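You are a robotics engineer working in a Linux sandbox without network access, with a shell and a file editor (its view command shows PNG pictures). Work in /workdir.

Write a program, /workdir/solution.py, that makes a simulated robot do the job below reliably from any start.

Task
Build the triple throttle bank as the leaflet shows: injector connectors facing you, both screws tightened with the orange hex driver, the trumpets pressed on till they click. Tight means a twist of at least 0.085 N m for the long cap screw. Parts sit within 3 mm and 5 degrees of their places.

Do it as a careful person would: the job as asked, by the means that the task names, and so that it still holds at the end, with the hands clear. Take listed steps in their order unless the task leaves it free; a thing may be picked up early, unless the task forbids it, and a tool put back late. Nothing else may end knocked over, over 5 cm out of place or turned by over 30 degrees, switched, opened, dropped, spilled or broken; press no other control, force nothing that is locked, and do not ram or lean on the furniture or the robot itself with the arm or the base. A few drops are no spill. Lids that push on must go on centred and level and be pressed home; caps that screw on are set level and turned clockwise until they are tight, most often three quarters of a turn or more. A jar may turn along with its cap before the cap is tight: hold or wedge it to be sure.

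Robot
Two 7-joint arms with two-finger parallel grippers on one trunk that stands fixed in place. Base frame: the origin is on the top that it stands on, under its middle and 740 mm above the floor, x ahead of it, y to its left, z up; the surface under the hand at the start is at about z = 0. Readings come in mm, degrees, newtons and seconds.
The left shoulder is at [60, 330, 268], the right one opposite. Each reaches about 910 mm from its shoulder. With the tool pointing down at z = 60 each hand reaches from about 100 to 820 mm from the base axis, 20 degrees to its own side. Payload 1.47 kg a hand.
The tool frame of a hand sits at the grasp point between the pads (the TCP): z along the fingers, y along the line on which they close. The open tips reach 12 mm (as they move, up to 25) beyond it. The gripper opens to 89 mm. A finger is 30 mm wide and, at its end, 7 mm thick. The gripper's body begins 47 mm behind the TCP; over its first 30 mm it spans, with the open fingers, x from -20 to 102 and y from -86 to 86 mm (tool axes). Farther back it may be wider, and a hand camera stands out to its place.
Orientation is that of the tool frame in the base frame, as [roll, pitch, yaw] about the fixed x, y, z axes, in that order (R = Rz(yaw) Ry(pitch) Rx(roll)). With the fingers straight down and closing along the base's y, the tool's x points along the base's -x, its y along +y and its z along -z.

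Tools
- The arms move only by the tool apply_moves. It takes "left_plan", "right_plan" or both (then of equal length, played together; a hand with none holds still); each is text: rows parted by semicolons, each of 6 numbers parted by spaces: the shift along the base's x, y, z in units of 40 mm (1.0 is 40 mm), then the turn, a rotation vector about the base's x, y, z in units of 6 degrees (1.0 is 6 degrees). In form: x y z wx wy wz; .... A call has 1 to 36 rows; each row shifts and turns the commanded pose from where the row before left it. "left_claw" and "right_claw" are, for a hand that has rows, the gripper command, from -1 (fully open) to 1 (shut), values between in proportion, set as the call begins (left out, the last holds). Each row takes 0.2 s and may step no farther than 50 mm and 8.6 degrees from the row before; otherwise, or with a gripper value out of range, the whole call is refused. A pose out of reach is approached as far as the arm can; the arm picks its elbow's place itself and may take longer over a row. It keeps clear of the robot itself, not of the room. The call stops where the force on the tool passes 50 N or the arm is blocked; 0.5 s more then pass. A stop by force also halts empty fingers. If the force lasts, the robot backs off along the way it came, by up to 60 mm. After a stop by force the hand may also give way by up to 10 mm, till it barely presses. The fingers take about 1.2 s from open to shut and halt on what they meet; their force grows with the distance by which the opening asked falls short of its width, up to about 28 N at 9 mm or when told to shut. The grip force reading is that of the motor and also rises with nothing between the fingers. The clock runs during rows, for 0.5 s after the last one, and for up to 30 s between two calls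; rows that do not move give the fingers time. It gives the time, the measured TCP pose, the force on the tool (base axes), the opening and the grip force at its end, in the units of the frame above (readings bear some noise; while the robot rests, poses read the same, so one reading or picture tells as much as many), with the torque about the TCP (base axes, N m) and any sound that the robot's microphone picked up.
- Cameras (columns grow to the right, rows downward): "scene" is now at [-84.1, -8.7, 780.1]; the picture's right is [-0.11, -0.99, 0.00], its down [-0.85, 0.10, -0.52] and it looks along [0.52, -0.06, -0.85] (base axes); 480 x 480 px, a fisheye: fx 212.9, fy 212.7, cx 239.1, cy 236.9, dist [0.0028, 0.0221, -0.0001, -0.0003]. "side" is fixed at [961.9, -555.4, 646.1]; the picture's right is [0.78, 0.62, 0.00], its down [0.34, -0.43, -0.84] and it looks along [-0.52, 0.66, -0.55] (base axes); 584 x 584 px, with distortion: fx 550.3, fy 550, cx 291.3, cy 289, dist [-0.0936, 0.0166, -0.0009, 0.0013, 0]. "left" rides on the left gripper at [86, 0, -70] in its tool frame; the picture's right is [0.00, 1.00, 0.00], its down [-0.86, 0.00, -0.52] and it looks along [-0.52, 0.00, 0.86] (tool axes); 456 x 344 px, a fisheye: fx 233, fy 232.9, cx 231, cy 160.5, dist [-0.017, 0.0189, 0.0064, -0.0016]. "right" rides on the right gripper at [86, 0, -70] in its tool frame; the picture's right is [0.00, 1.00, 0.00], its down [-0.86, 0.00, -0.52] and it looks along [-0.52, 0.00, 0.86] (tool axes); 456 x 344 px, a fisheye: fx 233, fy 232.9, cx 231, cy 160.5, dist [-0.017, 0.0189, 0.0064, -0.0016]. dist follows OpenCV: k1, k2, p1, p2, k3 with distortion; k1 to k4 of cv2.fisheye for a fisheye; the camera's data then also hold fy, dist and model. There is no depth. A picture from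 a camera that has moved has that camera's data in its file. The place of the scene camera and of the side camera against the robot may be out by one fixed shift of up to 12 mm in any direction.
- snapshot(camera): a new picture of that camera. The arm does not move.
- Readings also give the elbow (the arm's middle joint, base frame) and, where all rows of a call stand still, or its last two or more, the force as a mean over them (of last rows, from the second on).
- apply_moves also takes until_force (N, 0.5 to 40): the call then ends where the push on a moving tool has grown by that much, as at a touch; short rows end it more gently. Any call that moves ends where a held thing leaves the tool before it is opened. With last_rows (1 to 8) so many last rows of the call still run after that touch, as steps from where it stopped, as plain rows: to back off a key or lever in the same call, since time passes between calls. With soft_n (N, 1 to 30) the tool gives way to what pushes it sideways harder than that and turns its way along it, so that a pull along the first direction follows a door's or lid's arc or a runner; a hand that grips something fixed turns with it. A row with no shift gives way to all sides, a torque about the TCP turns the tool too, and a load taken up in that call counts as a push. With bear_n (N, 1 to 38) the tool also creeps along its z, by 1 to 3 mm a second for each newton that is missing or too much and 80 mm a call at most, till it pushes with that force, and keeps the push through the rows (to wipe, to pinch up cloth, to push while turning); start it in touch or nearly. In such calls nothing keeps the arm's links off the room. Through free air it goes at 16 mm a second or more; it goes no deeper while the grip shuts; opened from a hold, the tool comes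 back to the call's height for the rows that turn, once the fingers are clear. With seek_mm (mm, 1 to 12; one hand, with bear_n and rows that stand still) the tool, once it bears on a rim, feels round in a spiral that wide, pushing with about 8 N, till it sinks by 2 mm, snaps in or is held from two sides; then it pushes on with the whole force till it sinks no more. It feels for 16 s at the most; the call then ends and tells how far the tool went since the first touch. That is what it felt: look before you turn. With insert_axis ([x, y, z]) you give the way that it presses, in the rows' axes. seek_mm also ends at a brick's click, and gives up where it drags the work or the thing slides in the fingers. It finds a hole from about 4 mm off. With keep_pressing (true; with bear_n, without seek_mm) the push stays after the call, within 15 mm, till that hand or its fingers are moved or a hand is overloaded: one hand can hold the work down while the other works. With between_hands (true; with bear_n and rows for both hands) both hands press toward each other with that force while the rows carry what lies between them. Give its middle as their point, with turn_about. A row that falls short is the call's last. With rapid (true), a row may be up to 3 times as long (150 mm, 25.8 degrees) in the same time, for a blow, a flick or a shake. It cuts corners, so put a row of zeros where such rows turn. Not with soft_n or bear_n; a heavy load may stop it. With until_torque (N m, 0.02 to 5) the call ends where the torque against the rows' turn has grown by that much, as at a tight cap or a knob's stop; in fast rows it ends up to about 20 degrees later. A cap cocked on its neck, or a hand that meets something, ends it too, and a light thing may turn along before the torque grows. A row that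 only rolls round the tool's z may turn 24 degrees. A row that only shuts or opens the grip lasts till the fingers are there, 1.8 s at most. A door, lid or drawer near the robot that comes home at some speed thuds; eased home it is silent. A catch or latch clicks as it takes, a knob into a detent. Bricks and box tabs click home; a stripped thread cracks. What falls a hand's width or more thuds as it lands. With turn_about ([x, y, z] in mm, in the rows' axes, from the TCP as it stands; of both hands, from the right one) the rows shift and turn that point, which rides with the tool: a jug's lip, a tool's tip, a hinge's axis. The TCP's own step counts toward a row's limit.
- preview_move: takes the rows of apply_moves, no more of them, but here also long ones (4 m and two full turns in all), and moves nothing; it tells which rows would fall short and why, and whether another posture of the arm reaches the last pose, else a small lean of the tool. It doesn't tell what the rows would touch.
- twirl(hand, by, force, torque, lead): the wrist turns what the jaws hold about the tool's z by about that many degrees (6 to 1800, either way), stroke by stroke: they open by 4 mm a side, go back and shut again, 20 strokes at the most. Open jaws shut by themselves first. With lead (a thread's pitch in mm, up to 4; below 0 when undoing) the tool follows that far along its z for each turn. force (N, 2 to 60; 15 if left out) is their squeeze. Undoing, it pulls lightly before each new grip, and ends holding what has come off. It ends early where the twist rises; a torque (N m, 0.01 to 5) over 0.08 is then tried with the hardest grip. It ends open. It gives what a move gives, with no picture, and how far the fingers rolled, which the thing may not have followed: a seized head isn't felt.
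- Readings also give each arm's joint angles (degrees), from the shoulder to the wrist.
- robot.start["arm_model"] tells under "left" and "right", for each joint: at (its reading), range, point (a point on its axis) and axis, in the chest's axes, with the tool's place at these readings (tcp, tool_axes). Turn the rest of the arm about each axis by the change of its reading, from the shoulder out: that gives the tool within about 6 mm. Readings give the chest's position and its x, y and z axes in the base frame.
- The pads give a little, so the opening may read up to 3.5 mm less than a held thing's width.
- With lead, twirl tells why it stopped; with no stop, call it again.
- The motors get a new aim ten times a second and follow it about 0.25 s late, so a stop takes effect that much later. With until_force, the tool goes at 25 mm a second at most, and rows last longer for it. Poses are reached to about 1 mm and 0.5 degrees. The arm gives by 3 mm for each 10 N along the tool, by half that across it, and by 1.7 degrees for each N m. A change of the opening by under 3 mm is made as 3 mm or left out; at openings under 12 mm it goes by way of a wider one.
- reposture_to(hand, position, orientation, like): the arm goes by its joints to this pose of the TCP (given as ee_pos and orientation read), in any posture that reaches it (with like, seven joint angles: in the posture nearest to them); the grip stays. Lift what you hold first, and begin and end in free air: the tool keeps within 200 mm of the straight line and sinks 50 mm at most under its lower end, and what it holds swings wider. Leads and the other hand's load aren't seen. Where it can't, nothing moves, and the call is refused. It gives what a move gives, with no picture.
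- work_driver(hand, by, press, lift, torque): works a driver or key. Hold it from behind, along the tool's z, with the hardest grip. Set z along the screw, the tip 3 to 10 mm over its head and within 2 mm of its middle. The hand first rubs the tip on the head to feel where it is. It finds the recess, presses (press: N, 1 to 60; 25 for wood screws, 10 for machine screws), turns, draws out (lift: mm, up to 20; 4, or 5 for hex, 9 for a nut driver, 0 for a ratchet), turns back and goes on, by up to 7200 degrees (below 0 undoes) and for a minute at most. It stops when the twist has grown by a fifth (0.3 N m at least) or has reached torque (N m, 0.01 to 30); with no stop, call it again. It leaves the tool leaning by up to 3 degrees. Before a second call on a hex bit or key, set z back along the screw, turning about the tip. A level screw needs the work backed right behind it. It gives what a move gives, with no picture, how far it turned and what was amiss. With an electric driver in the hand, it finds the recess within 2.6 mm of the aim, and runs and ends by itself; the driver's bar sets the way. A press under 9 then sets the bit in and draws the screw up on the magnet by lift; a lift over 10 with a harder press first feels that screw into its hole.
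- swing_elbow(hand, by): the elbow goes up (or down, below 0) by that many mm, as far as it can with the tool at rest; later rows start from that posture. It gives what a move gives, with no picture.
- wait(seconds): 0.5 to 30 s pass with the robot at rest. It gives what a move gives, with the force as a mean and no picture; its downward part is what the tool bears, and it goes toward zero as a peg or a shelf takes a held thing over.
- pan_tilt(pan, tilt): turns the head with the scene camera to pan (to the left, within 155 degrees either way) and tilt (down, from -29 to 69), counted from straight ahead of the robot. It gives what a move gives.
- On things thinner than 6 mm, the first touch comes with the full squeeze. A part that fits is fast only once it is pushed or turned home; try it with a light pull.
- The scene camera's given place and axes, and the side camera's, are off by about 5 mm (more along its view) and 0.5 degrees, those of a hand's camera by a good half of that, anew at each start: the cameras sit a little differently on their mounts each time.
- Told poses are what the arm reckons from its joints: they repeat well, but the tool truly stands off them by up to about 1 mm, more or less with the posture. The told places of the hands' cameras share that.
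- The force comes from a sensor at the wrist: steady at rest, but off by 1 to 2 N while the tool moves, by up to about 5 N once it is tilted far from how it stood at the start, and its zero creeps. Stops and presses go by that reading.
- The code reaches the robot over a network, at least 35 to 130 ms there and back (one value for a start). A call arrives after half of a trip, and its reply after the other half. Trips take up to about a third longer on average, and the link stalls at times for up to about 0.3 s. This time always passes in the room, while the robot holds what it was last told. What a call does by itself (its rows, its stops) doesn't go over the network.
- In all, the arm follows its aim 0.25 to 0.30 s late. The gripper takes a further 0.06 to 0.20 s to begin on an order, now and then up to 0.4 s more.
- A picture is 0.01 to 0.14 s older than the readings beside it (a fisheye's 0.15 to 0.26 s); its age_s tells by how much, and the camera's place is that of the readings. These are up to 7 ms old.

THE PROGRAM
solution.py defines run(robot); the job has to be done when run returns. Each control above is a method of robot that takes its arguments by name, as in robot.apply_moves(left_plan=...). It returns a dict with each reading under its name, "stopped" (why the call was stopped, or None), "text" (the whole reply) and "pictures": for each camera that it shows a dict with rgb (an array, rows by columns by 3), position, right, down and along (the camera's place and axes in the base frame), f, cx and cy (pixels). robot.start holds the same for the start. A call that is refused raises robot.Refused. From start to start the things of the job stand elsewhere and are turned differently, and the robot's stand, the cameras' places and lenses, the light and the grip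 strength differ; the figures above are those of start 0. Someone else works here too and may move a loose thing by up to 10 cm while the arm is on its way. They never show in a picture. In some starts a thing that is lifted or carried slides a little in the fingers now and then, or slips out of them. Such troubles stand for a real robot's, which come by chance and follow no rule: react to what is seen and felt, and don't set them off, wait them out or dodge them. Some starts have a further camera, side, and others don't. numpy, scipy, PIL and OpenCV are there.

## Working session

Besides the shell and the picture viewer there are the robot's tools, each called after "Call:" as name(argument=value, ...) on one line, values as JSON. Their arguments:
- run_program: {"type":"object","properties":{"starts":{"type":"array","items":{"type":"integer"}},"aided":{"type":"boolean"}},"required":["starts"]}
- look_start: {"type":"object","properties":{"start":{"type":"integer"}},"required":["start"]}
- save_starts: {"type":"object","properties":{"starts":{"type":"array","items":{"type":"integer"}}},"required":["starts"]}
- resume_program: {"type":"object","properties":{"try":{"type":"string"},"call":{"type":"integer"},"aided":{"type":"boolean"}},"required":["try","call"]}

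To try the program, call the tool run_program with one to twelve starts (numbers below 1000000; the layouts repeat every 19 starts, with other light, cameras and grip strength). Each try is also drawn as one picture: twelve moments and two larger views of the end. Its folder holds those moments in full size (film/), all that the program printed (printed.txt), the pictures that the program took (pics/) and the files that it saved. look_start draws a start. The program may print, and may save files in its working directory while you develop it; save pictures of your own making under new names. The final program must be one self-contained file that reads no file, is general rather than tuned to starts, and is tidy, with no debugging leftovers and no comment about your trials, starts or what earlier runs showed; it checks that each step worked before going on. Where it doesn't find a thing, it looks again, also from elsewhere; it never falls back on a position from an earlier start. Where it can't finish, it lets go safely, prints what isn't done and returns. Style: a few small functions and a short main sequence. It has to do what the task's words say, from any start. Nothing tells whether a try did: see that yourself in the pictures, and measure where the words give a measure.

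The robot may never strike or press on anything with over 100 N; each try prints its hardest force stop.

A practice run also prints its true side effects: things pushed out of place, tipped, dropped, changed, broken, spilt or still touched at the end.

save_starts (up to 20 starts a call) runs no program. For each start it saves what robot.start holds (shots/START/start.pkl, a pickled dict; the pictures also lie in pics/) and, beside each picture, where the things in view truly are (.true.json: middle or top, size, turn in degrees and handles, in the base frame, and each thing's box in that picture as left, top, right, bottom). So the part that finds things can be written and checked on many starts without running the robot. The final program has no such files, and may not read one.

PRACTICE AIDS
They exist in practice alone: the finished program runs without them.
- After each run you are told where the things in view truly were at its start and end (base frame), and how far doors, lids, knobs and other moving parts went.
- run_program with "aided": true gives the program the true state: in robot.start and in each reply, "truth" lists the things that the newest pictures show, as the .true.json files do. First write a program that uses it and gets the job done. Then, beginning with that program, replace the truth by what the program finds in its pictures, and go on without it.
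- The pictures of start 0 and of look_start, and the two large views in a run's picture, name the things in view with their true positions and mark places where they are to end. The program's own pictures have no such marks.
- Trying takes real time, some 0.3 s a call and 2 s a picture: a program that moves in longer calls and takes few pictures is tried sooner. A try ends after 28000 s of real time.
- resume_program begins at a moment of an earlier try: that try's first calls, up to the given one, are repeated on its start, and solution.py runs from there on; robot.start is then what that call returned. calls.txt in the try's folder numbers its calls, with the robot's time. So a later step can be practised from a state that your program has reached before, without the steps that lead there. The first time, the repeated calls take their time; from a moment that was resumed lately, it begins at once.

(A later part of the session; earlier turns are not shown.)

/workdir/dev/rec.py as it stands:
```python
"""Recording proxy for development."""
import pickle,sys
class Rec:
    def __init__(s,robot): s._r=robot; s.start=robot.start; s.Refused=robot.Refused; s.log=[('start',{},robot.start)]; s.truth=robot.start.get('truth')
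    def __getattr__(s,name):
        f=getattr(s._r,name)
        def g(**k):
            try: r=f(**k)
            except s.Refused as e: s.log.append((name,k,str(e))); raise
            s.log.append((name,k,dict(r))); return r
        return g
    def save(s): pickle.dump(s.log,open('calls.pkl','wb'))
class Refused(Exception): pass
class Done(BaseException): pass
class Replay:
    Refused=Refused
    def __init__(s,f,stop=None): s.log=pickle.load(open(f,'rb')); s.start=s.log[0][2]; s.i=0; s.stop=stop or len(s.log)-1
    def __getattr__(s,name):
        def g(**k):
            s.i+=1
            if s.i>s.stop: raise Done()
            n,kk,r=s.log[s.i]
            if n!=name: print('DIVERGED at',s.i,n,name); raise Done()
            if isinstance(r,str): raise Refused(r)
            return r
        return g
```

```bash
cd /workdir; cat src/f_cell.py src/g_handling.py
```

```text
# ---------------------------------------------------------------- what is known of the bench

Fixture = namedtuple("Fixture", "pose size")
LOOSE = (RAIL, TRUMPET, DRIVER, INJECTOR, SEAL, SPACER, SCREW)
SURVEY = [(400, 420), (560, 420), (560, 100), (400, 100)]
SECOND_SURVEY = [(480, 260), (480, -60), (580, -60)]
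SEARCH = block((360, 490, 620), range(-450, 451, 150), [210])
BENCH = np.array([700, 598])  # how far ahead and aside things can lie
SCREW_BLOCK = 105  # the length of the block that the screws stand in


def sheet(xs, ys, z, spacing=8):
    return block(*(np.linspace(a, b, 2 + int((b - a) / spacing)) for a, b in (xs, ys)), [z])


BODY_TOP = np.vstack([sheet((-85, 47), (-150, 150), PLATE - 2), sheet((-74, -26), (-134, 134), 84)]
                     + [circle(16.6, 49, *at) for at in SEATS] + [circle(11.6, 66, *at) for at in POSTS]
                     + [sheet((-26, x), (y - 4, y + 4), 58) for x, y in POSTS])
WHEEL = [block((-75, -25), (-130, -108), (25, 75))]
LEAFLET_FACE = np.vstack([sheet((-96, 96), (-214, 214), 4, 12),
                          apply(pose(99, ry=60), sheet((-306, 0), (-216, 216), 0, 9))])


def within(T, points, half_x, half_y):
    local = apply(inv(T), points)
    return (abs(local[..., 0]) < half_x) & (abs(local[..., 1]) < half_y)


def coincide(old, new):
    """Whether two parts were seen in one and the same place."""
    return (norm((apply(old.pose, old.kind.corners) - place(new.pose))[:, :2], axis=1).min() < 18
            or old.kind is new.kind and norm(place(old.pose) - place(new.pose)) < 30)


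class Cell:
    """The robot and its picture of the bench."""

    def __init__(self, robot):
        self.robot, self.reply = robot, robot.start
        self.arms = [Arm(self, "right"), Arm(self, "left")]
        self.arm, self.body, self.leaflet, self.holder = self.arms[0], None, None, None
        self.sounds, self.drawn = "", np.zeros(3)
        self.parts, self.built, self.fixtures, self.tried = [], [], [], []
        self.bare = np.zeros(GRID.shape[:2], bool)
        self.update_obstacles()

    def call(self, control, **arguments):
        try:
            self.reply = getattr(self.robot, control)(**arguments)
        except self.robot.Refused as refusal:
            raise Trouble(str(refusal)) from None
        self.sounds += str(self.reply.get("heard") or "")
        if "left the tool" in str(self.reply["stopped"]) and self.arm.held:
            check_hold(self.arm)
            raise Trouble(f"the {self.arm.held.kind.name} has shifted in the fingers")
        return self.reply["stopped"]

    def arm_for(self, T):
        """The arm on the side of a pose, with the other one out of its way."""
        self.arm, other = self.arms[::-1] if T[1, 3] > 0 else self.arms
        other.park()
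        return self.arm

    def update_obstacles(self, without=None):
        clouds = [apply(p.pose, p.kind.corners) for p in self.parts + self.built if p is not without]
        clouds += [apply(f.pose, sheet(*np.outer(f.size, (-0.5, 0.5)), 32)) for f in self.fixtures]
        clouds += [apply(T, cloud) for T, cloud in ((self.body, BODY_TOP), (self.leaflet, LEAFLET_FACE))
                   if T is not None]
        self.obstacles = np.vstack(clouds + [np.empty((0, 3))])

    @contextmanager
    def ignoring(self, part):
        self.update_obstacles(without=part)
        yield
        self.update_obstacles()

    def forget(self, part):
        self.parts = [p for p in self.parts if p is not part]
        self.update_obstacles()

    def renew(self, old, new):
        self.parts.append(new)
        self.forget(old)
        return new

    def add(self, part):
        self.built.append(part)
        self.update_obstacles()

    def find(self, kind):
        """The loose part of a kind that was seen best; it is searched for if none is known."""
        for _ in self.searches(kind):
            found = [(p.score + (p.kind is kind), p) for p in self.parts if p.kind.standing is kind]
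            if found:
                return highest(found)[1]
        raise Trouble(f"no {kind.name} was found")

    def searches(self, kind):
        """Looks for a kind of part from one place after another."""
        yield
        if kind is SCREW:
            for fixture in sorted(self.fixtures, key=lambda f: max(f.size)):
                if max(fixture.size) > 0.8 * SCREW_BLOCK:
                    yield self.scan_for_screws(fixture)
        near = place(self.arm.tool)
        for spot in sorted(SEARCH, key=lambda spot: norm(spot - near) + 999 * (spot[1] * near[1] < 0)):
            with suppress(Trouble):
                self.arm_for(pose(*spot)).travel(down(*spot))
                self.note(self.arm.look(), kind)
            yield

    def scan_for_screws(self, fixture):
        arm, views = self.arm_for(fixture.pose), []
        arm.grip(89)
        for yaw in (-60, 0, 60):
            try:
                arm.travel(down(*place(fixture.pose)[:2], 120, yaw))
                views.append(arm.look())
            except Trouble:
                continue
        if len(views) > 1:
            spots = sheet(*np.outer(fixture.size, (-0.5, 0.5)), SCREW.height + 4, 0.8)
            self.parts += find_screws(views, apply(fixture.pose, spots))
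            self.update_obstacles()

    def free_spots(self, arm):
        """The places in easy reach that lie farthest from everything and from the bench's edges."""
        spots = block(range(400, 650, 30), arm.side * np.arange(60, 520, 30), [0])
        gaps = np.min([cdist(spots[:, :2], self.obstacles[:, :2]).min(1), *(BENCH - abs(spots[:, :2])).T], 0)
        return [pose(*spot) for spot in spots[np.argsort(-gaps)[:50]]]

    def on_plate(self, points, margin=0):
        return within(self.body @ pose(-19), points, 66 + margin, 150 + margin)

    def taken(self, points, margin):
        """Which points lie under the body or the leaflet."""
        return self.on_plate(points, margin) | within(self.leaflet, points, 96 + margin, 210 + margin)

    def is_open(self, point):
        """Whether a point lies on the bench, and neither under the leaflet nor amid the body."""
        return (100 < point[0] and (abs(point[:2]) < BENCH).all() and not within(self.leaflet, point, 93, 207)
                and not within(self.body @ pose(-32), point, 50, 100))

    def sightings(self, view, kind, wanted):
        """The loose parts of a kind in a picture; a wanted kind may also have fallen over."""
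        mounted = view.draw(WHEEL * (kind is SPACER), self.body)
        for part in self.built:
            mounted |= view.draw(part.kind.coloured * (part.kind.colour == kind.colour), part.pose)
        ways = [kind] * (kind is not SCREW) + kind.fallen * (wanted and not (kind.sunk and self.holder is None))
        alike = [p for p in self.parts if kind is SEAL and p.kind.standing is RAIL]
        for blob in blobs(view.without(alike), ways[0].colour) if ways else ():
            if mounted[blob].mean() < 0.3 and on_bench(view, blob, self.body):
                floor = PLATE * self.on_plate(view.on_level(centroid(blob), PLATE + kind.height / 2))
                part = max((recognise(view, way, blob, floor) for way in ways), key=lambda p: p.score)
                if part.score > 0.5 and self.is_open(place(part.pose)):
                    yield part._replace(score=part.score - norm(place(view.eye) - place(part.pose)) / 1000)

    def note(self, view, wanted=None):
        """Brings the list of loose parts up to date with a picture."""
        bench = view.mask("bench")
        drawn = [view.draw(p.kind.solids, p.pose) for p in self.parts]
        self.parts = [p for p, d in zip(self.parts, drawn) if d.sum() < 30 or bench[d].mean() < 0.75]
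        for kind in LOOSE:
            for new in self.sightings(view, kind, kind is wanted):
                rivals = [p for p in self.parts if p.kind.colour == kind.colour and coincide(p, new)]
                if new.score > 0.2 and all(p.kind.standing is kind and p.score < new.score
                                           or kind is RAIL and p.kind.standing is SEAL for p in rivals):
                    self.parts = [p for p in self.parts if not any(p is r for r in rivals)] + [new]
        self.update_obstacles()

    def find_fixtures(self):
        """Whatever else stands on the bench, as boxes."""
        points = np.dstack([GRID, np.zeros(GRID.shape[:2])])
        covered = np.uint8(~self.bare & ~self.taken(points, 8))
        for part in self.parts:
            if part.kind is not DRIVER:
                cells = (apply(part.pose, part.kind.corners)[:, :2] - GRID[0, 0]) / CELL
                cv2.fillConvexPoly(covered, cv2.convexHull(np.int32(cells[:, ::-1])), 0)
        covered = cv2.morphologyEx(covered, cv2.MORPH_OPEN, np.ones((9, 9)))
        self.fixtures = []
        for contour in cv2.findContours(covered, cv2.RETR_EXTERNAL, cv2.CHAIN_APPROX_SIMPLE)[0]:
            middle, size, angle = cv2.minAreaRect(np.float32(GRID[0, 0] + CELL * contour[:, 0, ::-1]))
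            if 25 < min(size) and max(size) < 250 and 250 < middle[0] < 640:
                self.fixtures.append(Fixture(pose(*middle, rz=angle), np.array(size)))
        self.update_obstacles()

    def sweep(self, arm, spots):
        views = []
        for x, y in spots:
            arm.travel(down(x, y * arm.side, 300))
            views.append(arm.look())
        return views

    def map_bench(self, views):
        self.bare = np.max([flatten(view, view.mask("bench"), 0) for view in views], 0) > 0.5
        self.leaflet = find_leaflet(views, self.bare)
        self.update_obstacles()

    def calibrate(self, arm, body):
        """Fits the camera's mount, and the body as this arm sees it, from several sides."""
        views = []
        for y, yaw, distance in ((-90, 0, 125), (0, -70, 170), (0, 0, 210), (0, 70, 170), (90, 0, 125)):
            arm.travel(arm.view_pose(apply(body, (-15, y, 70)), yaw, distance))
            views.append(arm.look())
        for reach in (20, 14, 8, 3):
            body, share = fit_body(views, body, reach=reach, lens=1)
        if share < 0.6:
            raise Trouble("the throttle body is not seen clearly")
        arm.body = self.body = body

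    def survey(self):
        """Each hand looks over its side of the bench and is calibrated on the body."""
        views = []
        self.arms[1].park()
        for arm in self.arms:
            own = self.sweep(arm, SURVEY)
            body = find_body(own)
            if body is None:
                own += self.sweep(arm, SECOND_SURVEY)
                body = find_body(own)
            if body is None:
                raise Trouble("the throttle body was not found")
            views += own
            self.body = body
            self.map_bench(views)
            self.calibrate(arm, body)
            arm.park()
        self.map_bench(views)
        if self.leaflet is None:
            raise Trouble("the leaflet was not found, so the arms cannot keep clear of it")
        for view in views:
            self.note(view)
        self.find_fixtures()


# ---------------------------------------------------------------- taking and setting down

CLEAR_HEIGHT = 85  # finger tips at this height pass over all loose parts but the driver
TAKE_GAP, RELEASE_GAP = 12, 9  # how much wider than a part the fingers open
PECKS = [(0, 0)] + [p[:2] for r, n in ((0.8, 6), (1.6, 10), (2.5, 14)) for p in circle(r, 0, n=n)]


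def roomiest(arm, options, width=None, suits=lambda T: True):
    """Of (cost, tool pose) options, one that the arm reaches from above with room round the hand."""
    rooms = [min(arm.hand_room(T, width), 10) for _, T in options]
    for room, (cost, T) in sorted(zip(rooms, options), key=lambda o: o[1][0] - o[0]):
        if (room > 1 and all(arm.hand_room(raised(T, z), width) > min(room, 6) - 1 for z in (40, 80))
                and all(arm.posture(raised(T, z)) is not None for z in (0, 80)) and suits(T)):
            return T
    return None


def grasps(kind):
    """Ways to take a kind of part, as (turn, lean, shift on the pads): the wanted ones, then makeshifts.

    A fallen part is taken aslant from its top end, so that a quarter turn of the hand stands it up.
    """
    if kind is not kind.standing:
        return ([(0, 38, 15), (180, -52, -15)],
                [(yaw, lean, 15 * np.sign(lean)) for yaw in (0, 180) for lean in (0, 12, -12, 24, -24)])
    yaws = kind.grip.yaws if kind in (RAIL, DRIVER) else ANY_YAW
    leaning = [(yaw, lean, shift + 8 * np.sign(lean))
               for yaw, lean, shift in product(yaws, (0, 10, 20, 30, -15), kind.grip.shifts)]
    return (list(product(kind.grip.yaws, [0], kind.grip.shifts)),
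            [way for way in leaning if abs(way[2]) < 10 or kind is RAIL])


def tips_at(point, width, yaw, lean, shift):
    """The tool pose that has the finger tips at a point, shifted along their edge."""
    T = down(0, 0, 0, yaw, lean)
    return pose(*(point - apply(T, (shift, 0, reach_of_tips(width))))) @ T


def best_grasp(arm, part, ways):
    """The best tool pose for taking a part, if there is any; one that has failed comes last."""
    grip, options = part.kind.grip, []
    for yaw, lean, shift in ways:
        dip = (15 * np.sign(lean) - shift) * np.sin(np.radians(lean))  # of the fingers' lower corner
        lift = max(0, dip + min(2, grip.tips) - grip.tips)
        T = tips_at(apply(part.pose, (0, 0, grip.tips + lift)), grip.width, heading(part.pose) + yaw, lean, shift)
        failed = any(norm(place(T) - place(old)) < 20 and norm(turn_between(T, old)) < 25
                     for old in arm.cell.tried)
        awkward = abs(wrap(heading(T) - arm.azimuth(T))) / 40 + abs(wrap(yaw)) / 60
        options.append((awkward + abs(lean) / 4 + abs(shift) ** 0.5 + lift + 20 * failed, T))
    with arm.cell.ignoring(part):
        return roomiest(arm, options, grip.width + TAKE_GAP)


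def plan_grasp(arm, part):
    """A tool pose for taking a part, in the part's frame, and whether the part can be mounted from it."""
    for makeshift, ways in enumerate(grasps(part.kind)):
        if (tool := best_grasp(arm, part, ways)) is not None:
            return inv(part.pose) @ tool, not makeshift and part.kind is part.kind.standing
    return None, False


def above(part, hold, by):
    """The tool pose of a grasp, raised till the finger tips are that far over the part."""
    return raised(part.pose @ hold, part.kind.height - part.kind.grip.tips + by)


def sight(arm, part, attempt):
    """Looks for a part where it was last seen; gives it as it is now, or None."""
    top, kind = apply(part.pose, (0, 0, part.kind.height)), part.kind.standing
    views = [arm.view_pose(top, arm.azimuth(part.pose) + yaw, 220, lean)
             for lean in (0, 12, 24, 36) for yaw in np.roll((0, -30, 30), attempt)]
    with suppress(StopIteration):
        arm.travel(next(T for T in views if arm.hand_room(T) > 15 and arm.posture(T) is not None))
    view = arm.look()
    arm.cell.forget(part)
    arm.cell.note(view, kind)
    near = [p for p in arm.cell.parts if p.kind.standing is kind and norm(place(p.pose) - place(part.pose)) < 40]
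    if not near and view.coverage(part) > 0.6 and (seen := fit_part([view], part)).score > 0.5:
        return arm.cell.renew(part, seen)  # it touches something of its colour
    return min(near, key=lambda p: norm(place(p.pose) - place(part.pose)), default=None)


def draw_out(arm, part):
    """Draws a hemmed-in part toward the open bench, with the finger tips on top of it, and never back."""
    cell, width = arm.cell, 37 * (part.kind.standing is TRUMPET)
    points = apply(part.pose, part.kind.corners)[::5]
    level = points[:, 2].max()
    top = np.r_[points[points[:, 2] > level - 5].mean(0)[:2], level]
    cell.tried.clear()
    with cell.ignoring(part):
        ways = [(np.log(cdist(points[:, :2] + way[:2], cell.obstacles[:, :2]).min(1) + 1).mean(), way)
                for way in circle(15, 0) if cell.is_open(top + 8 * way) and way @ cell.drawn > -1]
        way = cell.drawn = 2.5 * highest(ways or [(0, np.zeros(3))])[1]
        options = [(abs(yaw) / 40 + abs(shift), tips_at(top, width, yaw, lean, shift))
                   for yaw in ANY_YAW for lean, shift in ((0, 0), (0, -9), (0, 9), (25, 14))]
        tool = roomiest(arm, options, width + 1, lambda T: arm.hand_room(pose(*way) @ T, width + 1) > 1)
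    if tool is None or part.kind.sunk:
        raise Trouble(f"the {part.kind.name} at {place(part.pose)[:2].round()} cannot be reached")
    arm.grip(width)
    arm.travel(raised(tool, CLEAR_HEIGHT))
    arm.settle(raised(tool, 25))
    if arm.lower(23 + part.kind.height, 3, 1):
        arm.rise(-2, 1)
        arm.move(pose(*way) @ arm.tool, 3, until_force=12)
    arm.rise(CLEAR_HEIGHT, 10)
    cell.renew(part, part._replace(pose=pose(*way / 2) @ part.pose))


def close_in(arm, part, hold):
    """Brings the open hand over a part, looking as it comes; gives the part, or None if it is gone."""
    arm.grip(part.kind.grip.width + TAKE_GAP)
    for go, by in ((arm.travel, max(30, CLEAR_HEIGHT - part.kind.height)), (arm.settle, 10)):
        go(above(part, hold, by))
        view = arm.look()
        seen = fit_part([view], part, reach=5)
        if seen.score < 0.4 or view.coverage(seen) < 0.3:
            arm.cell.forget(part)
            arm.cell.note(view)
            return None
        part = arm.cell.renew(part, seen)
    return part


def fills_hand(arm, kind):
    """Whether the opening suits a kind of part; a soft one gives, and a fallen one may be caught anywhere."""
    spare = 9 if kind.grip.squeeze else 3.5 if kind is kind.standing else 0.45 * kind.grip.width
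    return abs(arm.width - kind.grip.width) < spare


def take(arm, part, hold):
    """Grips a part, notes how it sits in the hand and lifts it."""
    arm.settle(above(part, hold, 10))
    arm.settle(part.pose @ hold)
    arm.grip(part.kind.grip.squeeze)
    if not fills_hand(arm, part.kind):
        arm.grip(part.kind.grip.width + TAKE_GAP)
        raise Trouble(f"the {part.kind.name} was missed")
    arm.cell.tried, arm.cell.drawn = [], np.zeros(3)
    arm.cell.forget(part)
    arm.cell.holder = part.pose if part.kind.sunk else arm.cell.holder
    arm.held = Part(part.kind, inv(arm.tool) @ fit_part([arm.look()], part, reach=4).pose)
    arm.rise(10, 4)
    arm.rise(70)


def check_hold(arm):
    """Looks whether the held part is still there, and allows for any sliding; gives the picture."""
    view, (kind, T, _) = arm.look(), arm.carried
    if not fills_hand(arm, kind) or kind.grip.squeeze and view.coverage(arm.carried) < 0.2:
        arm.held = None
        raise Dropped(f"the {kind.name} slipped out of the fingers")
    pads = view.tool @ pose(*apply(arm.held.pose, (0, 0, kind.grip.tips + 6)))
    if kind is DRIVER:
        for _ in range(2):
            T, _ = fit([view], kind.edges, kind.colour, T, (0, 0, 6, 0, 0, 0), pads, 12)
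            T, _ = fit([view], BIT.edges, BIT.colour, T, (0, 0, 0, 1, 3, 0), pads, 8)
    else:
        freedom = (0.3, 0.3, 6, 0, 6 * (kind.height > kind.span), 0)
        seen, share = fit([view], kind.edges, kind.colour, T, freedom, pads, 12)
        pixels = norm(view.project(place(seen)) - view.project(place(T)))
        T = seen if share > 0.5 and (T[2, 3] - seen[2, 3] > 2.5 or pixels > 4) else T
    arm.held = Part(kind, inv(view.tool) @ T)
    return view


def feel_in(arm, tool, depth, spare, force=6):
    """Lowers the held part into a hole, trying round about, till it is within spare of the tool pose."""
    hover = depth + 4
    for shift in PECKS:
        arm.settle(raised(pose(*shift) @ tool, hover))
        arm.lower(hover + 2, force, 1.5)
        short = arm.tool[2, 3] - tool[2, 3]
        if short < spare:
            return
        hover = max(depth, short) + 3
        arm.rise(hover - short, 5)
    raise Trouble(f"the {arm.held.kind.name} does not go in")


def let_go(arm, lift):
    width, arm.held = arm.held.kind.grip.width, None
    arm.grip(width + RELEASE_GAP)
    arm.rise(lift, 10)


def as_it_rests(held):
    """The held part in the best way of resting that the hand can turn it to."""
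    standing = held.kind.standing
    for kind in (standing, *standing.fallen):
        T = held.pose @ held.kind.frame @ inv(kind.frame)
        if T[2, 2] < -0.53:
            return Part(kind, T @ inv(held.kind.poise) if kind is standing else T)
    return held


def resting_place(arm):
    """The held part as it may rest in its holder, or else on a free spot of the bench, easy to take."""
    def easy(T):
        return kind.sunk or ((abs(apply(T @ hold, kind.corners)[:, :2]) < BENCH).all()
                             and best_grasp(arm, Part(kind, T @ hold), grasps(kind)[0]) is not None
                             and arm.way_to(raised(T, 80)) is not None)

    kind, hold, _ = as_it_rests(arm.held)
    spots = [arm.cell.holder] if kind.sunk else arm.cell.free_spots(arm)
    options = [(rank / 8 + abs(yaw) / 20, spot @ pose(rz=yaw) @ inv(hold))
               for rank, spot in enumerate(spots) for yaw in ANY_YAW]
    tool = roomiest(arm, [(cost + abs(heading(T)) / 30, T) for cost, T in options],
                    arm.width + RELEASE_GAP if kind.sunk else None, easy)
    if tool is None:
        raise Trouble(f"there is no room to set the {kind.name} down")
    return Part(kind, tool @ hold)


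def put_back(arm):
    part = resting_place(arm)
    arm.travel(raised(part.pose @ inv(as_it_rests(arm.held).pose), 80))
    check_hold(arm)
    tool = part.pose @ inv(as_it_rests(arm.held).pose)
    if part.kind.sunk:
        feel_in(arm, tool, part.kind.sunk, 7)
    elif not arm.move(raised(tool, 14), 5, until_force=5):
        arm.lower(20, 3, 1)
    let_go(arm, CLEAR_HEIGHT)
    arm.cell.parts.append(part)
    arm.cell.update_obstacles()


def pick_up(cell, kind):
    """Gets a part of a kind into a hand; tells whether it can be mounted as it is held."""
    for attempt in range(8):
        part = cell.find(kind)
        arm = cell.arm_for(cell.holder if kind.sunk and part.kind is not kind else part.pose)
        if part.kind is not SCREW and (part := sight(arm, part, attempt)) is None:
            continue
        hold, final = plan_grasp(arm, part)
        failures = sum(norm((place(T) - place(part.pose))[:2]) < 40 for T in cell.tried)
        if hold is None or failures > 2 and not part.kind.sunk:
            draw_out(arm, part)
            continue
        cell.tried.append(part.pose @ hold)
        if part := close_in(arm, part, hold):
            take(arm, part, hold)
            return final
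    raise Trouble(f"no {kind.name} could be picked up")


def fetch(cell, kind):
    """Takes a part, setting it down and taking it anew till it can be mounted; gives the arm."""
    for _ in range(5):
        if pick_up(cell, kind):
            return cell.arm
        put_back(cell.arm)
    raise Trouble(f"the {kind.name} cannot be got upright into the hand")
```

```bash
cd /workdir; cat src/h_steps.py
```

```text
# ---------------------------------------------------------------- the leaflet's steps

TWIST = 0.17  # N m, twice what the screws need


def body_seen(arm, view):
    """The body's pose as the arm sees it in its present posture."""
    view = view.without(arm.cell.built + ([arm.carried] if arm.held else []))
    body, share = fit_body([view], arm.body, (1.5, 1.5, 0, 0, 0, 0.3), reach=4)
    return body if share > 0.3 else arm.body


def offer(arm, home, depth):
    """Holds the part over its place on the body; gives the tool pose that would bring it home."""
    kind = arm.held.kind
    yaws = [0] if kind in (INJECTOR, RAIL) else ANY_YAW
    tools = [arm.body @ home @ pose(rz=yaw) @ inv(arm.held.pose) for yaw in yaws]
    tool = roomiest(arm, [(abs(heading(T)) / 30, T) for T in tools], kind.grip.width + RELEASE_GAP)
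    if tool is None:
        raise Trouble(f"there is no room to mount the {kind.name}")
    goal = inv(arm.body) @ tool @ arm.held.pose
    arm.travel(raised(tool, depth + 40))
    arm.move(raised(tool, depth + 18), 5, until_force=8)
    view = check_hold(arm)
    if slant(arm.held.pose) > 3:
        raise Trouble(f"the {kind.name} has slid askew in the fingers")
    return body_seen(arm, view) @ goal @ inv(arm.held.pose)


def reach_for(cell, tips, width):
    """Brings the tips of the empty hand, at an opening, to a point on the body; gives the arm."""
    arm, local = cell.arm, raised(down(*tips), reach_of_tips(width))
    arm.grip(width)
    arm.travel(raised(arm.body @ local, 50))
    tool = body_seen(arm, arm.look()) @ local
    arm.settle(raised(tool, 20))
    arm.settle(tool)
    return arm


def seen_at(arm, kind, home):
    """Looks at a part in its place on the body; gives its pose against that place."""
    view = arm.look()
    place_seen = body_seen(arm, view) @ home
    view = view.without([p for p in arm.cell.built if p.kind is RAIL and kind is INJECTOR])
    seen = fit_part([view], Part(kind, place_seen), (0.7, 0.7, 3, 0, 0, 0 if kind.round else 9), reach=5)
    if seen.score < 0.3 or view.coverage(seen) < 0.2:
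        raise Trouble(f"the {kind.name} is not in its place")
    return inv(place_seen) @ seen.pose


def fit_loosely(cell, kind, home, depth, spare=5):
    """Mounts a part as far as it sinks into its place by itself."""
    arm = fetch(cell, kind)
    with suppress(Dropped):  # it may have dropped into its place
        feel_in(arm, offer(arm, home, depth), depth, spare)
        let_go(arm, 40)
    seen_at(arm, kind, home)
    cell.add(Part(kind, arm.body @ home))


def fit_seal(cell, at):
    fit_loosely(cell, SEAL, pose(*at, 48), 3, 6)


def press_seal(cell, at):
    """Pushes a seal home in the full grip, since finger tips would sink into the rubber."""
    for force in (28, 36):
        arm = reach_for(cell, (*at, 53.5), 31)
        arm.grip(0)
        arm.push(force)
        arm.grip(31)
        arm.rise(40)
        if seen_at(arm, SEAL, pose(*at, 45))[2, 3] < 0.7:
            return
    raise Trouble("the seal does not go home")


def make_room(cell, _):
    """Takes the rail away from the body's front, where the parts to come would hem it in."""
    if within(cell.body, place(cell.find(RAIL).pose), 105, 200):
        put_back(fetch(cell, RAIL))


def fit_injector(cell, at):
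    fit_loosely(cell, INJECTOR, pose(*at, 35), 22)


def fit_spacer(cell, at):
    fit_loosely(cell, SPACER, pose(*at, 60), 6, 2.4)


def fit_rail(cell, at):
    fit_loosely(cell, RAIL, pose(*at, 90), 13)


def fit_screw(cell, at):
    fit_loosely(cell, SCREW, pose(*at, 56.5), 38.5)


def upright(arm, tool):
    """The upright tool pose that has the driver's tip where the given one has it."""
    T = down(0, 0, 0, heading(tool))
    return pose(*(place(tool @ arm.held.pose) - place(T @ arm.held.pose))) @ T


def drive(arm):
    """Works the driver till it stops; tells whether its tip is then where a screwed-down head has it."""
    for _ in range(8):
        if arm.cell.call("work_driver", hand=arm.name, by=3600, press=10, lift=5, torque=TWIST - 0.03):
            return 93 < arm.carried.pose[2, 3] < 100
        arm.move(upright(arm, arm.tool))
    return False


def twist(arm):
    """Turns the driver on by small steps till the wrist feels the wanted twist; gives the twist."""
    arm.rise(-2)
    for _ in range(8):
        arm.move(arm.tool @ pose(rz=3))
        felt = arm.read("wrist_torque")[2]
        if felt > TWIST:
            break
    arm.move(arm.tool @ pose(rz=-2))
    return felt


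def tighten(cell, at):
    arm = cell.arm if cell.arm.held else fetch(cell, DRIVER)
    for _ in range(3):
        tool = offer(arm, pose(*at, 107.5), 52)  # at that height the bit shows against the rail
        arm.settle(raised(upright(arm, tool), 4))
        tight = drive(arm) and twist(arm) > TWIST
        arm.rise(15, 3)
        arm.rise(35)
        if tight:
            return
    raise Trouble("the screw is not tight")


def return_driver(cell, _):
    for _ in range(4):
        if cell.arm.held:
            put_back(cell.arm)
        if cell.find(DRIVER).kind is DRIVER:
            return
        pick_up(cell, DRIVER)
    raise Trouble("the driver is not back in its stand")


def face_connector(cell, at):
    """Sets an injector's connector straight between the fingers."""
    arm = reach_for(cell, (at[0] + 29, at[1], 73), 26)
    arm.grip(10)
    pinched = 12 < arm.width < 14.5
    arm.grip(26)
    arm.rise(60)
    if not pinched or abs(heading(seen_at(arm, INJECTOR, pose(*at, 35)))) > 7:
        raise Trouble("the connector does not face the front")


def fit_trumpet(cell, at):
    cell.sounds = ""
    fit_loosely(cell, TRUMPET, pose(*at, 76), 7.5, 2.5)


def press_trumpet(cell, at):
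    """Presses on a trumpet's rim with the finger tips till it clicks."""
    arm = reach_for(cell, (*at, 126), 37)
    for force in (24, 32, 40):
        if "snap" not in cell.sounds:
            arm.push(force)
    arm.rise(30)
    if "snap" not in cell.sounds:
        raise Trouble("the trumpet did not click")
    seen_at(arm, TRUMPET, pose(*at, 75))


# ---------------------------------------------------------------- the job

STEPS = [("looking over the bench", [None], [lambda cell, _: cell.survey()]),
         ("the seals", SEATS, [fit_seal, press_seal]),
         ("making room round the rail", [None], [make_room]),
         ("the injectors", SEATS, [fit_injector]),
         ("the spacers", POSTS, [fit_spacer]),
         ("the rail", [(0, 0)], [fit_rail]),
         ("putting the screws in", POSTS, [fit_screw]),
         ("tightening the screws", POSTS, [tighten]),
         ("putting the driver back", [None], [return_driver]),
         ("setting the connectors straight", SEATS, [face_connector]),
         ("the trumpets", BORES, [fit_trumpet, press_trumpet])]


def recover(cell, _=None):
    """Lifts the hands clear and puts back what they hold."""
    for arm in cell.arms:
        room, room_above = arm.hand_room(arm.tool), arm.hand_room(raised(arm.tool, 60))
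        if arm.tool[2, 3] < (260 if arm.held or room < 8 else 70) and room_above >= min(room, 3):
            arm.rise(60, 10)
        if arm.held:
            put_back(arm)


def withdraw(cell, _):
    recover(cell)
    for arm in cell.arms:
        arm.park()


def persist(cell, step, at, tries=10):
    """Does a step, starting it afresh after any trouble; tells whether it worked."""
    for attempt in range(tries):
        try:
            if attempt:
                recover(cell)
            step(cell, at)
            return True
        except Trouble as trouble:
            print(f"Trouble: {trouble}.")
    return False


def run(robot):
    cell = Cell(robot)
    for done, (_, places, steps) in enumerate(STEPS):
        if not all(persist(cell, step, at) for at in places for step in steps):
            print("Not done:", ", ".join(words for words, *_ in STEPS[done:]))
            break
    persist(cell, withdraw, None)
```

```bash
cd /workdir/dev; cat ed.py; cat sh.sh; cat seals.py; cat off.py | head -80; cat recog.py | head -60; python3 seals.py 050 | head -40
```

```text
A,B,C,D,E,F,G,H=['/workdir/src/'+n+'.py' for n in 'a_geometry b_things c_vision d_search e_arm f_cell g_handling h_steps'.split()]
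def sub(f,a,b):
    s=open(f).read(); assert s.count(a)==1,(f,a,s.count(a)); open(f,'w').write(s.replace(a,b))
def span(f,a,b,new):
    s=open(f).read(); i=s.index(a); j=s.index(b,i) if b else len(s); open(f,'w').write(s[:i]+new+s[j:])
#!/bin/bash
# usage: sh.sh RUN LINES [cols]
d=$(ls -d /workdir/runs/${1}* | head -1)
sed -n "${2}p" $d/trace.txt | grep -v "'until_force': 8} $" | sed "s/^ *//; s/{'until_force': \([0-9]*\)}/uf\1/; s/{'[a-z]*_claw': \(.\{3,4\}\)[0-9]*}/claw\1/; s/ apply / /; s/'stopped': .stopped in row \([0-9]*\) ([a-z]* hand): the force on the tool changed by as much.*tool got./TOUCH r\1/" | cut -c1-${3:-160}; echo
import glob,re,numpy as np,sys
for f in sorted(glob.glob('/workdir/runs/0*/trace.txt')):
    if f.split('/')[-2][:3] not in sys.argv[1:]: continue
    L=open(f).read().split('\n'); out=[]; on=False; err=None
    for i,l in enumerate(L):
        if m:=re.search(r'HELD seal err\(tool\) \[([^]]*)\]',l): err=np.array(m[1].split(),float)[:2]
        if '> press_seal' in l: on=True; out.append(f'| e{err}')
        elif on and re.match(r'>',l): on=False
        if on and (m:=re.search(r'TRUE seal \[\S+ \S+ (\S+)\] y\S+ t(\d+)',l)): out.append(f'z{m[1][:-2]}t{m[2]}')
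        if on and (m:=re.search(r"w (\S+) \{'\w+_claw': 1.0",l)): out.append('w'+m[1])
        if on and (m:=re.search(r"w (\S+) \{'until_force': (26|34)",l)): out.append('>'+m[1])
    print(f.split('/')[-2].replace('start',''),*out[:26])
import sys,pickle; sys.path.insert(0,'/workdir/dev')
import build
from sol import *
from mont import mont
from lay import things
np.set_printoptions(precision=1,suppress=True,linewidth=170)
def load(f): return pickle.load(open(f,'rb'))
class FakeArm:
    def __init__(s): s.lens_fix=np.eye(4)
def views(f):
    arms={'left':FakeArm(),'right':FakeArm()}; out=[]
    for d in load(f):
        h=d['cam']
        if h not in arms: continue
        a=arms[h]; a.tool=pose(*d[h+'_pos']); a.tool[:3,:3]=d[h+'_R']; a.width=d[h+'_w']
        v=View(d,a); v.tag=d['tag']; v.hand=h; out.append(v)
    return out
def show(v,pts=None,scale=4,gain=1.5,pad=14,box=None):
    im=cv2.resize(np.clip(v.rgb*gain,0,255).astype(np.uint8),None,fx=scale,fy=scale,interpolation=cv2.INTER_CUBIC)
    if pts is not None and len(pts):
        uv=v.project(pts)
        for u,w in (uv+.5)*scale-.5: cv2.circle(im,(int(round(u)),int(round(w))),1,(255,255,0),-1)
        if box is None: box=np.r_[np.maximum(uv.min(0)-pad,0),uv.max(0)+pad].astype(int)
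    if box is not None and len(box): im=im[box[1]*scale:box[3]*scale,box[0]*scale:box[2]*scale]
    return im
from rec import Replay,Done
import sol
def replay(run,fn=None,stop=None):
    r=Replay(f'/workdir/runs/{run}/calls.pkl',stop); V=[]; c=Cell(r); old=Arm.look
    def look(s):
        v=old(s); v.i=r.i; v.hand=s.name; V.append(v); return v
    Arm.look=look
    try: (fn or Cell.survey)(c)
    except Done: pass
    finally: Arm.look=old
    return c,V
def closeups(f):
    out={}
    for name,p,h,tool,pic,fix in load(f):
        a=FakeArm(); a.lens_fix=fix; a.tool=tool; a.width=88.7
        out.setdefault(name,(p,[]))[1].append(View(pic,a))
    return out
import glob,functools
@functools.lru_cache(4)
def runlog(run):
    d=sorted(glob.glob(f'/workdir/runs/{run}*'))[0]
    return load(d+'/calls.pkl'),load(d+'/cell.pkl')
def view_at(run,i):
    L,c=runlog(run); h=L[i][1]['camera']; a=c.arms[h=='left']
    j=i
    while h+'_ee_pos' not in L[j][2]: j-=1
    c.reply=L[j][2]; return View(L[i][2]['pictures'][h],a)
def truth_at(run,i,name,near=None):
    L,c=runlog(run); v=view_at(run,i); near=place(v.tool)[:2] if near is None else near
    return min([t for t in L[i][2]['truth'] if name in t['name']],key=lambda t:norm(np.array(t['centre'][:2])-near))
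def overlay(v,p,scale=5,**k): return show(v,apply(p.pose,p.kind.edges(v,p.pose).mean(1)),scale,**k)
def cell_at(run,i=None):
    L,c=runlog(run); K={(k.name,k.frame.round(1).tobytes()):k for b in vars(sol).values() if isinstance(b,Kind) for k in [b,*b.fallen]}
    fix=lambda p: p and p._replace(kind=K[p.kind.name,p.kind.frame.round(1).tobytes()])
    c.parts=[fix(p) for p in c.parts]; c.built=[fix(p) for p in c.built]
    for a in c.arms: a.held=fix(a.held)
    if i: c.reply=L[i][2]
    c.update_obstacles(); return c
"""Offline: how well upright parts are recognised in survey and sight pictures."""
from off import *
from reach import part_of
import re,collections
kinds=[k for k in (INJECTOR,RAIL,SEAL,SPACER,TRUMPET,DRIVER) if k.name in sys.argv[1].split(',')]
out=collections.defaultdict(list)
for run in sys.argv[2:]:
    L,c=runlog(run); tr=open(f'/workdir/runs/{run}/trace.txt').read()
    for kind in kinds:
        idx=[int(i) for i in re.findall(r'> sight \w+ '+kind.name+r'.*\n(?:.*\n){0,3}?\s*#(\d+) look',tr)][:5]
        idx+=[i for i,(n,k,r) in enumerate(L[:70]) if n=='snapshot' and r['pictures'][k['camera']]['position'][2]>360]
        for i in idx:
            v=view_at(run,i); T=[p for p in (part_of(t) for t in L[i][2]['truth'] if t['tilt']<5 and t['foot_top_z'][0]<8) if p and p.kind is kind]
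            for b in blobs(v,kind.colour):
                t=[p for p in T if overlap(b,v.draw(kind.solids,p.pose))>0.35]
                if not t or not on_bench(v,b,c.body): continue
                t=t[0]; qs=[recognise(v,k,b,0) for k in [kind,*kind.fallen]]; q=qs[0]
                if q.pose is None: out[kind.name,i>70].append((0,99,99,0)); continue
                dh=0 if kind.round else abs(wrap((heading(q.pose)-heading(t.pose))*(6 if kind is DRIVER else 1)))
                e=(q.score,dh,norm(place(q.pose)-place(t.pose)),q.score-max([p.score for p in qs[1:]],default=0))
                out[kind.name,i>70].append(e)
                if i>70 and (dh>25 and kind is not DRIVER or e[3]<0.03): print(run,i,kind.name,np.round(e,2).tolist())
for k,v in sorted(out.items()):
    v=np.array(v,float); print(k,len(v),'score pct',np.percentile(v[:,0],[0,5,50]).round(2).tolist(),'flips',(v[:,1]>25).sum(),'dist',np.percentile(v[:,2],[50,95,100]).round(1).tolist(),'margin',np.percentile(v[:,3],[0,5,50]).round(2).tolist())
050_29 | e[0.3 2.2] z54t0 w14.4 >14.4 z51t0 | e[-0.5  1.4] z54t0 w14.4 >14.4 z52t5 | e[0.8 1. ] z53t0 w14.4 >14.4 z51t1
050_33 | e[-0.   1.1] z54t0 w13.9 >13.9 z51t1 | e[-0.1 -0.1] z54t1 w14.5 >13.9 z51t1 | e[-0.5  0.5] z54t1 w13.9 >13.9 z51t0
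050_34 | e[ 1.1 -1.4] z52t7 w15.1 >8.8 z54t61 z54t61 w7.1 >7.1 z55t87 | e[ 1.1 -1.4] z55t87 w7.1 >7.1 z55t90 | e[ 1.1 -1.4] z55t90 w7.1 >7.1 z55t91 z55t91 w7.1 >7.1 z55t91 | e[ 1.1 -1.4] z55t91 w7.1
050_35 | e[0.9 0. ] z54t1 w14.5 >14.5 z51t1 | e[1.1 0.5] z54t0 w13.9 >13.9 z51t0 | e[1.1 1.6] z54t0 w14.5 >14.5 z51t1
050_36 | e[-1.1 -0. ] z54t0 w14.3 >14.3 z51t0 | e[ 0.2 -0.5] z54t0 w14.3 >14.3 z51t0 | e[-0.5  0.4] z54t0 w14.3 >14.3 z51t1
050_37 | e[-0.8 -1. ] z54t0 w14.8 >14.8 z51t1 | e[-0.9  1. ] z54t0 w14.8 >14.8 z52t5 | e[-0.6  0.4] z54t1 w14.8 >14.8 z52t5
```

```bash
cd /workdir/dev; cat spy.py; cat pecks.py; ./sh.sh 050_start37 "1400,1440" 220
```

```text
"""Debug tracing by monkeypatching."""
import sol, numpy as np, functools, traceback, pickle
from sol import *
from rec import Rec
np.set_printoptions(precision=1,suppress=True,linewidth=170)
LOG=open('trace.txt','w'); DEPTH=[0]; CELL_=[None]
def P(*a): print('  '*DEPTH[0]+' '.join(str(x) for x in a),file=LOG,flush=True)
def fmt(v):
    if isinstance(v,sol.Part): return f'{v.kind.name}{fmt(v.pose)} s{v.score:.2f}'
    if isinstance(v,np.ndarray) and v.shape==(4,4):
        tilt=np.degrees(np.arccos(min(1,abs(v[2,2]))))
        return f'[{v[0,3]:.1f} {v[1,3]:.1f} {v[2,3]:.1f} h{heading(v):.1f}'+(f' t{tilt:.1f}]' if tilt>0.3 else ']')
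    if isinstance(v,(sol.Arm,sol.Kind)): return v.name
    if isinstance(v,(sol.Cell,sol.View)): return ''
    if isinstance(v,(tuple,list)): return '('+' '.join(fmt(x) for x in v)+')'
    if isinstance(v,float): return f'{v:.2f}'
    return str(v)
def trace(owner,name,nest=True):
    f=getattr(owner,name)
    @functools.wraps(f)
    def g(*a,**k):
        if nest: P('>',name,*[fmt(x) for x in a]); DEPTH[0]+=1
        try: r=f(*a,**k)
        except Trouble as e: P('!',name,e); raise
        finally:
            if nest: DEPTH[0]-=1
        if nest:
            if r is not None: P('<',name,fmt(r))
        else: P('=',name,*[fmt(x) for x in a[:2]],'->',fmt(r))
        return r
    setattr(owner,name,g)
SKIP=('left','right','chest','head','text','truth','pictures','clock','arm_model','stops so far','stopped in')
def install(robot,names=()):
    rec=Rec(robot); old=sol.Cell.call
    def call(s,control,**k):
        CELL_[0]=s
        try: r=old(s,control,**k)
        except Trouble as e: P('REFUSED',control,k,e); raise
        if control=='wait': return r
        h=k.get('hand') or ('left' if 'left_plan' in k else 'right'); a=s.arms[h=='left']; R=s.reply
        extra={x:v for x,v in R.items() if not x.startswith(SKIP) and v is not None}
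        opt={x:v for x,v in k.items() if not x.endswith('plan') and x not in('hand','position','orientation','like')}
        P(f'#{len(rec.log)-1} {R["clock"]:.0f}s',control[:5],h[0],fmt(a.tool),'F',a.read('contact_force'),'w',a.width,opt or '',extra or '')
        return r
    sol.Cell.call=call
    oldlook=sol.Arm.look
    def look(s):
        v=oldlook(s); T=rec.log[-1][2].get('truth') or []
        near=[t for t in T if np.hypot(*(np.array(t['centre'][:2])-place(s.tool)[:2]))<45]
        if s.held:
            k=s.held.kind.standing; C=s.carried.pose@s.held.kind.frame; mid=apply(C,{'injector':(7,0,34),'rail':(11,11.5,16)}.get(k.name,(0,0,k.height/2)))
            c=[t for t in T if t['name'].endswith(k.name)]
            if c:
                t=min(c,key=lambda t:norm(t['centre']-mid))
                P(f'#{len(rec.log)-1} HELD',k.name,'err(tool)',(t['centre']-mid)@s.tool[:3,:3],'tilt',t['tilt'],'dyaw',round(wrap(t['yaw']-90-heading(C))) if not k.round else '','w',s.width)
                return v
        near=[t for t in near if np.hypot(*(np.array(t['centre'][:2])-place(s.tool)[:2]))<30]
        P(f'#{len(rec.log)-1} look',*[f"TRUE {t['name'].split()[-1]} {t['centre']} y{t['yaw']} t{t['tilt']}" for t in near])
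        return v
    sol.Arm.look=look
    for n in ('fit_part','fit_body'): trace(sol,n,False)
    oldfit=sol.fit
    def fit(views,e,colour,T,fr,axes=None,reach=6,lens=0):
        r=oldfit(views,e,colour,T,fr,axes,reach,lens)
        if reach==12 or colour=='black': P('SLIDE',colour,(place(r[0])-place(T))@views[0].tool[:3,:3],f'tilt {turn_between(T,r[0])@views[0].tool[:3,1]:.1f} s{r[1]:.2f}')
        return r
    sol.fit=fit
    sol.print=lambda *a: (P('PRINT',*a),print(*a))
    for n in ('plan_grasp','resting_place','fetch','sight','close_in','take','put_back','check_hold','recover','offer','feel_in','press_seal','press_trumpet','let_go','seen_at','twist','face_connector','make_room','draw_out',*names):
        if hasattr(sol,n): trace(sol,n)
    if hasattr(sol,'STEPS'): sol.STEPS[:]=[(w,p,[getattr(sol,f.__name__,f) for f in fs]) for w,p,fs in sol.STEPS]
    return rec
def guarded(rec,fn):
    try: fn(rec)
    except Exception: P(traceback.format_exc()); print(traceback.format_exc()[-200:])
    finally:
        rec.save()
        c=CELL_[0]
        if c:
            c.robot=None; pickle.dump(c,open('cell.pkl','wb'))
def resumed(robot,run):
    import glob
    c=pickle.load(open(sorted(glob.glob(f'/workdir/runs/{run}*'))[0]+'/cell.pkl','rb'))
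    c.robot=robot; c.reply=robot.start; c.sounds=''
    K={(k.name,k.frame.round(1).tobytes()):k for b in vars(sol).values() if isinstance(b,sol.Kind) for k in [b,*b.fallen]}
    fix=lambda p: p and p._replace(kind=K[p.kind.name,p.kind.frame.round(1).tobytes()])
    c.holder=getattr(c,'holder',None)
    c.parts=[fix(p) for p in c.parts]; c.built=[fix(p) for p in c.built]
    for a in c.arms: a.held=fix(a.held)
    c.update_obstacles(); return c
import glob,re,numpy as np,collections,sys
D=collections.defaultdict(list)
for f in sorted(glob.glob('/workdir/runs/0*/trace.txt')):
    if f.split('/')[-2][:3] not in sys.argv[1:]: continue
    L=open(f).read().split('\n'); n=None; back=False
    for l in L:
        if m:=re.search(r'> fetch +(\w+)',l): kind=m[1]
        if '> put_back' in l: back=True
        if '> offer' in l: back=False
        if '> feel_in' in l: n=0
        if n is not None and "'until_force': 6" in l: n+=1
        if n is not None and ('> let_go' in l or '! feel_in' in l): D[kind+' back'*back].append(n if 'let_go' in l else -n); n=None
for k,v in D.items(): print(k,sorted(collections.Counter(v).items()))
#874 1222s l [474.7 37.1 265.5 h-75.4 t0.5] F [ 0.3  0.2 -1.1] w 26.8  
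> offer left [25.0 -40.0 107.5 h0.0] 52
#875 1224s repos l [476.3 37.7 285.0 h-37.7] F [ 0.5  0.5 -0.6] w 26.8  
#876 1225s repos l [475.8 37.8 311.9 h-0.1 t0.5] F [ 0.4  0.3 -1. ] w 26.8  
> check_hold left
#879 HELD driver err(tool) [1.4 1.6 9.8] tilt 4 dyaw 150 w 26.8
SLIDE orange [ 0.  -0.  11.8] tilt 0.0 s0.73
SLIDE black [-3.6 -0.3 -0.1] tilt -1.9 s0.61
SLIDE orange [ 0.  -0.   1.5] tilt 0.0 s0.63
SLIDE black [-2.2  0.  -0.1] tilt -1.2 s0.64
< check_hold 
! offer the driver has slid askew in the fingers
PRINT Trouble: the driver has slid askew in the fingers.
> recover 
> put_back left
> resting_place left
< resting_place driver[570.1 426.5 4.0 h-149.9] s1.00
#880 1230s repos l [540.1 157.1 252.6 h-10.1 t4.2] F [ 0.4  0.2 -0.8] w 26.8  
#881 1231s repos l [570.7 292.4 239.5 h-19.7 t4.2] F [ 0.4  0.3 -0.8] w 26.8  
#882 1233s repos l [569.4 427.7 259.9 h-30.1 t3.3] F [ 0.6  0.3 -0.8] w 26.8  
#883 1235s repos l [569.2 428.9 209.9 h-30.1 t3.4] F [ 0.5  0.2 -0.8] w 26.8  
> check_hold left
#885 HELD driver err(tool) [ 4.4  1.8 -3.6] tilt 7 dyaw 150 w 26.8
SLIDE orange [ 0.  -0.   0.9] tilt 0.0 s0.61
SLIDE black [0.2 0.2 0. ] tilt 0.1 s0.70
SLIDE orange [ 0.  -0.  -0.1] tilt 0.0 s0.61
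SLIDE black [0.3 0.  0. ] tilt 0.2 s0.66
< check_hold 
> feel_in left [569.3 427.7 131.0 h-30.2 t3.0] 50 7
#891 1244s l [569.5 428.2 172.8 h-30.1 t2.9] F [0.5 0.1 0.4] w 26.8 uf6 {TOUCH r11}
#892 1245s l [569.2 427.4 183.7 h-30.1 t2.9] F [ 0.4  0.4 -0.9] w 26.8  
```

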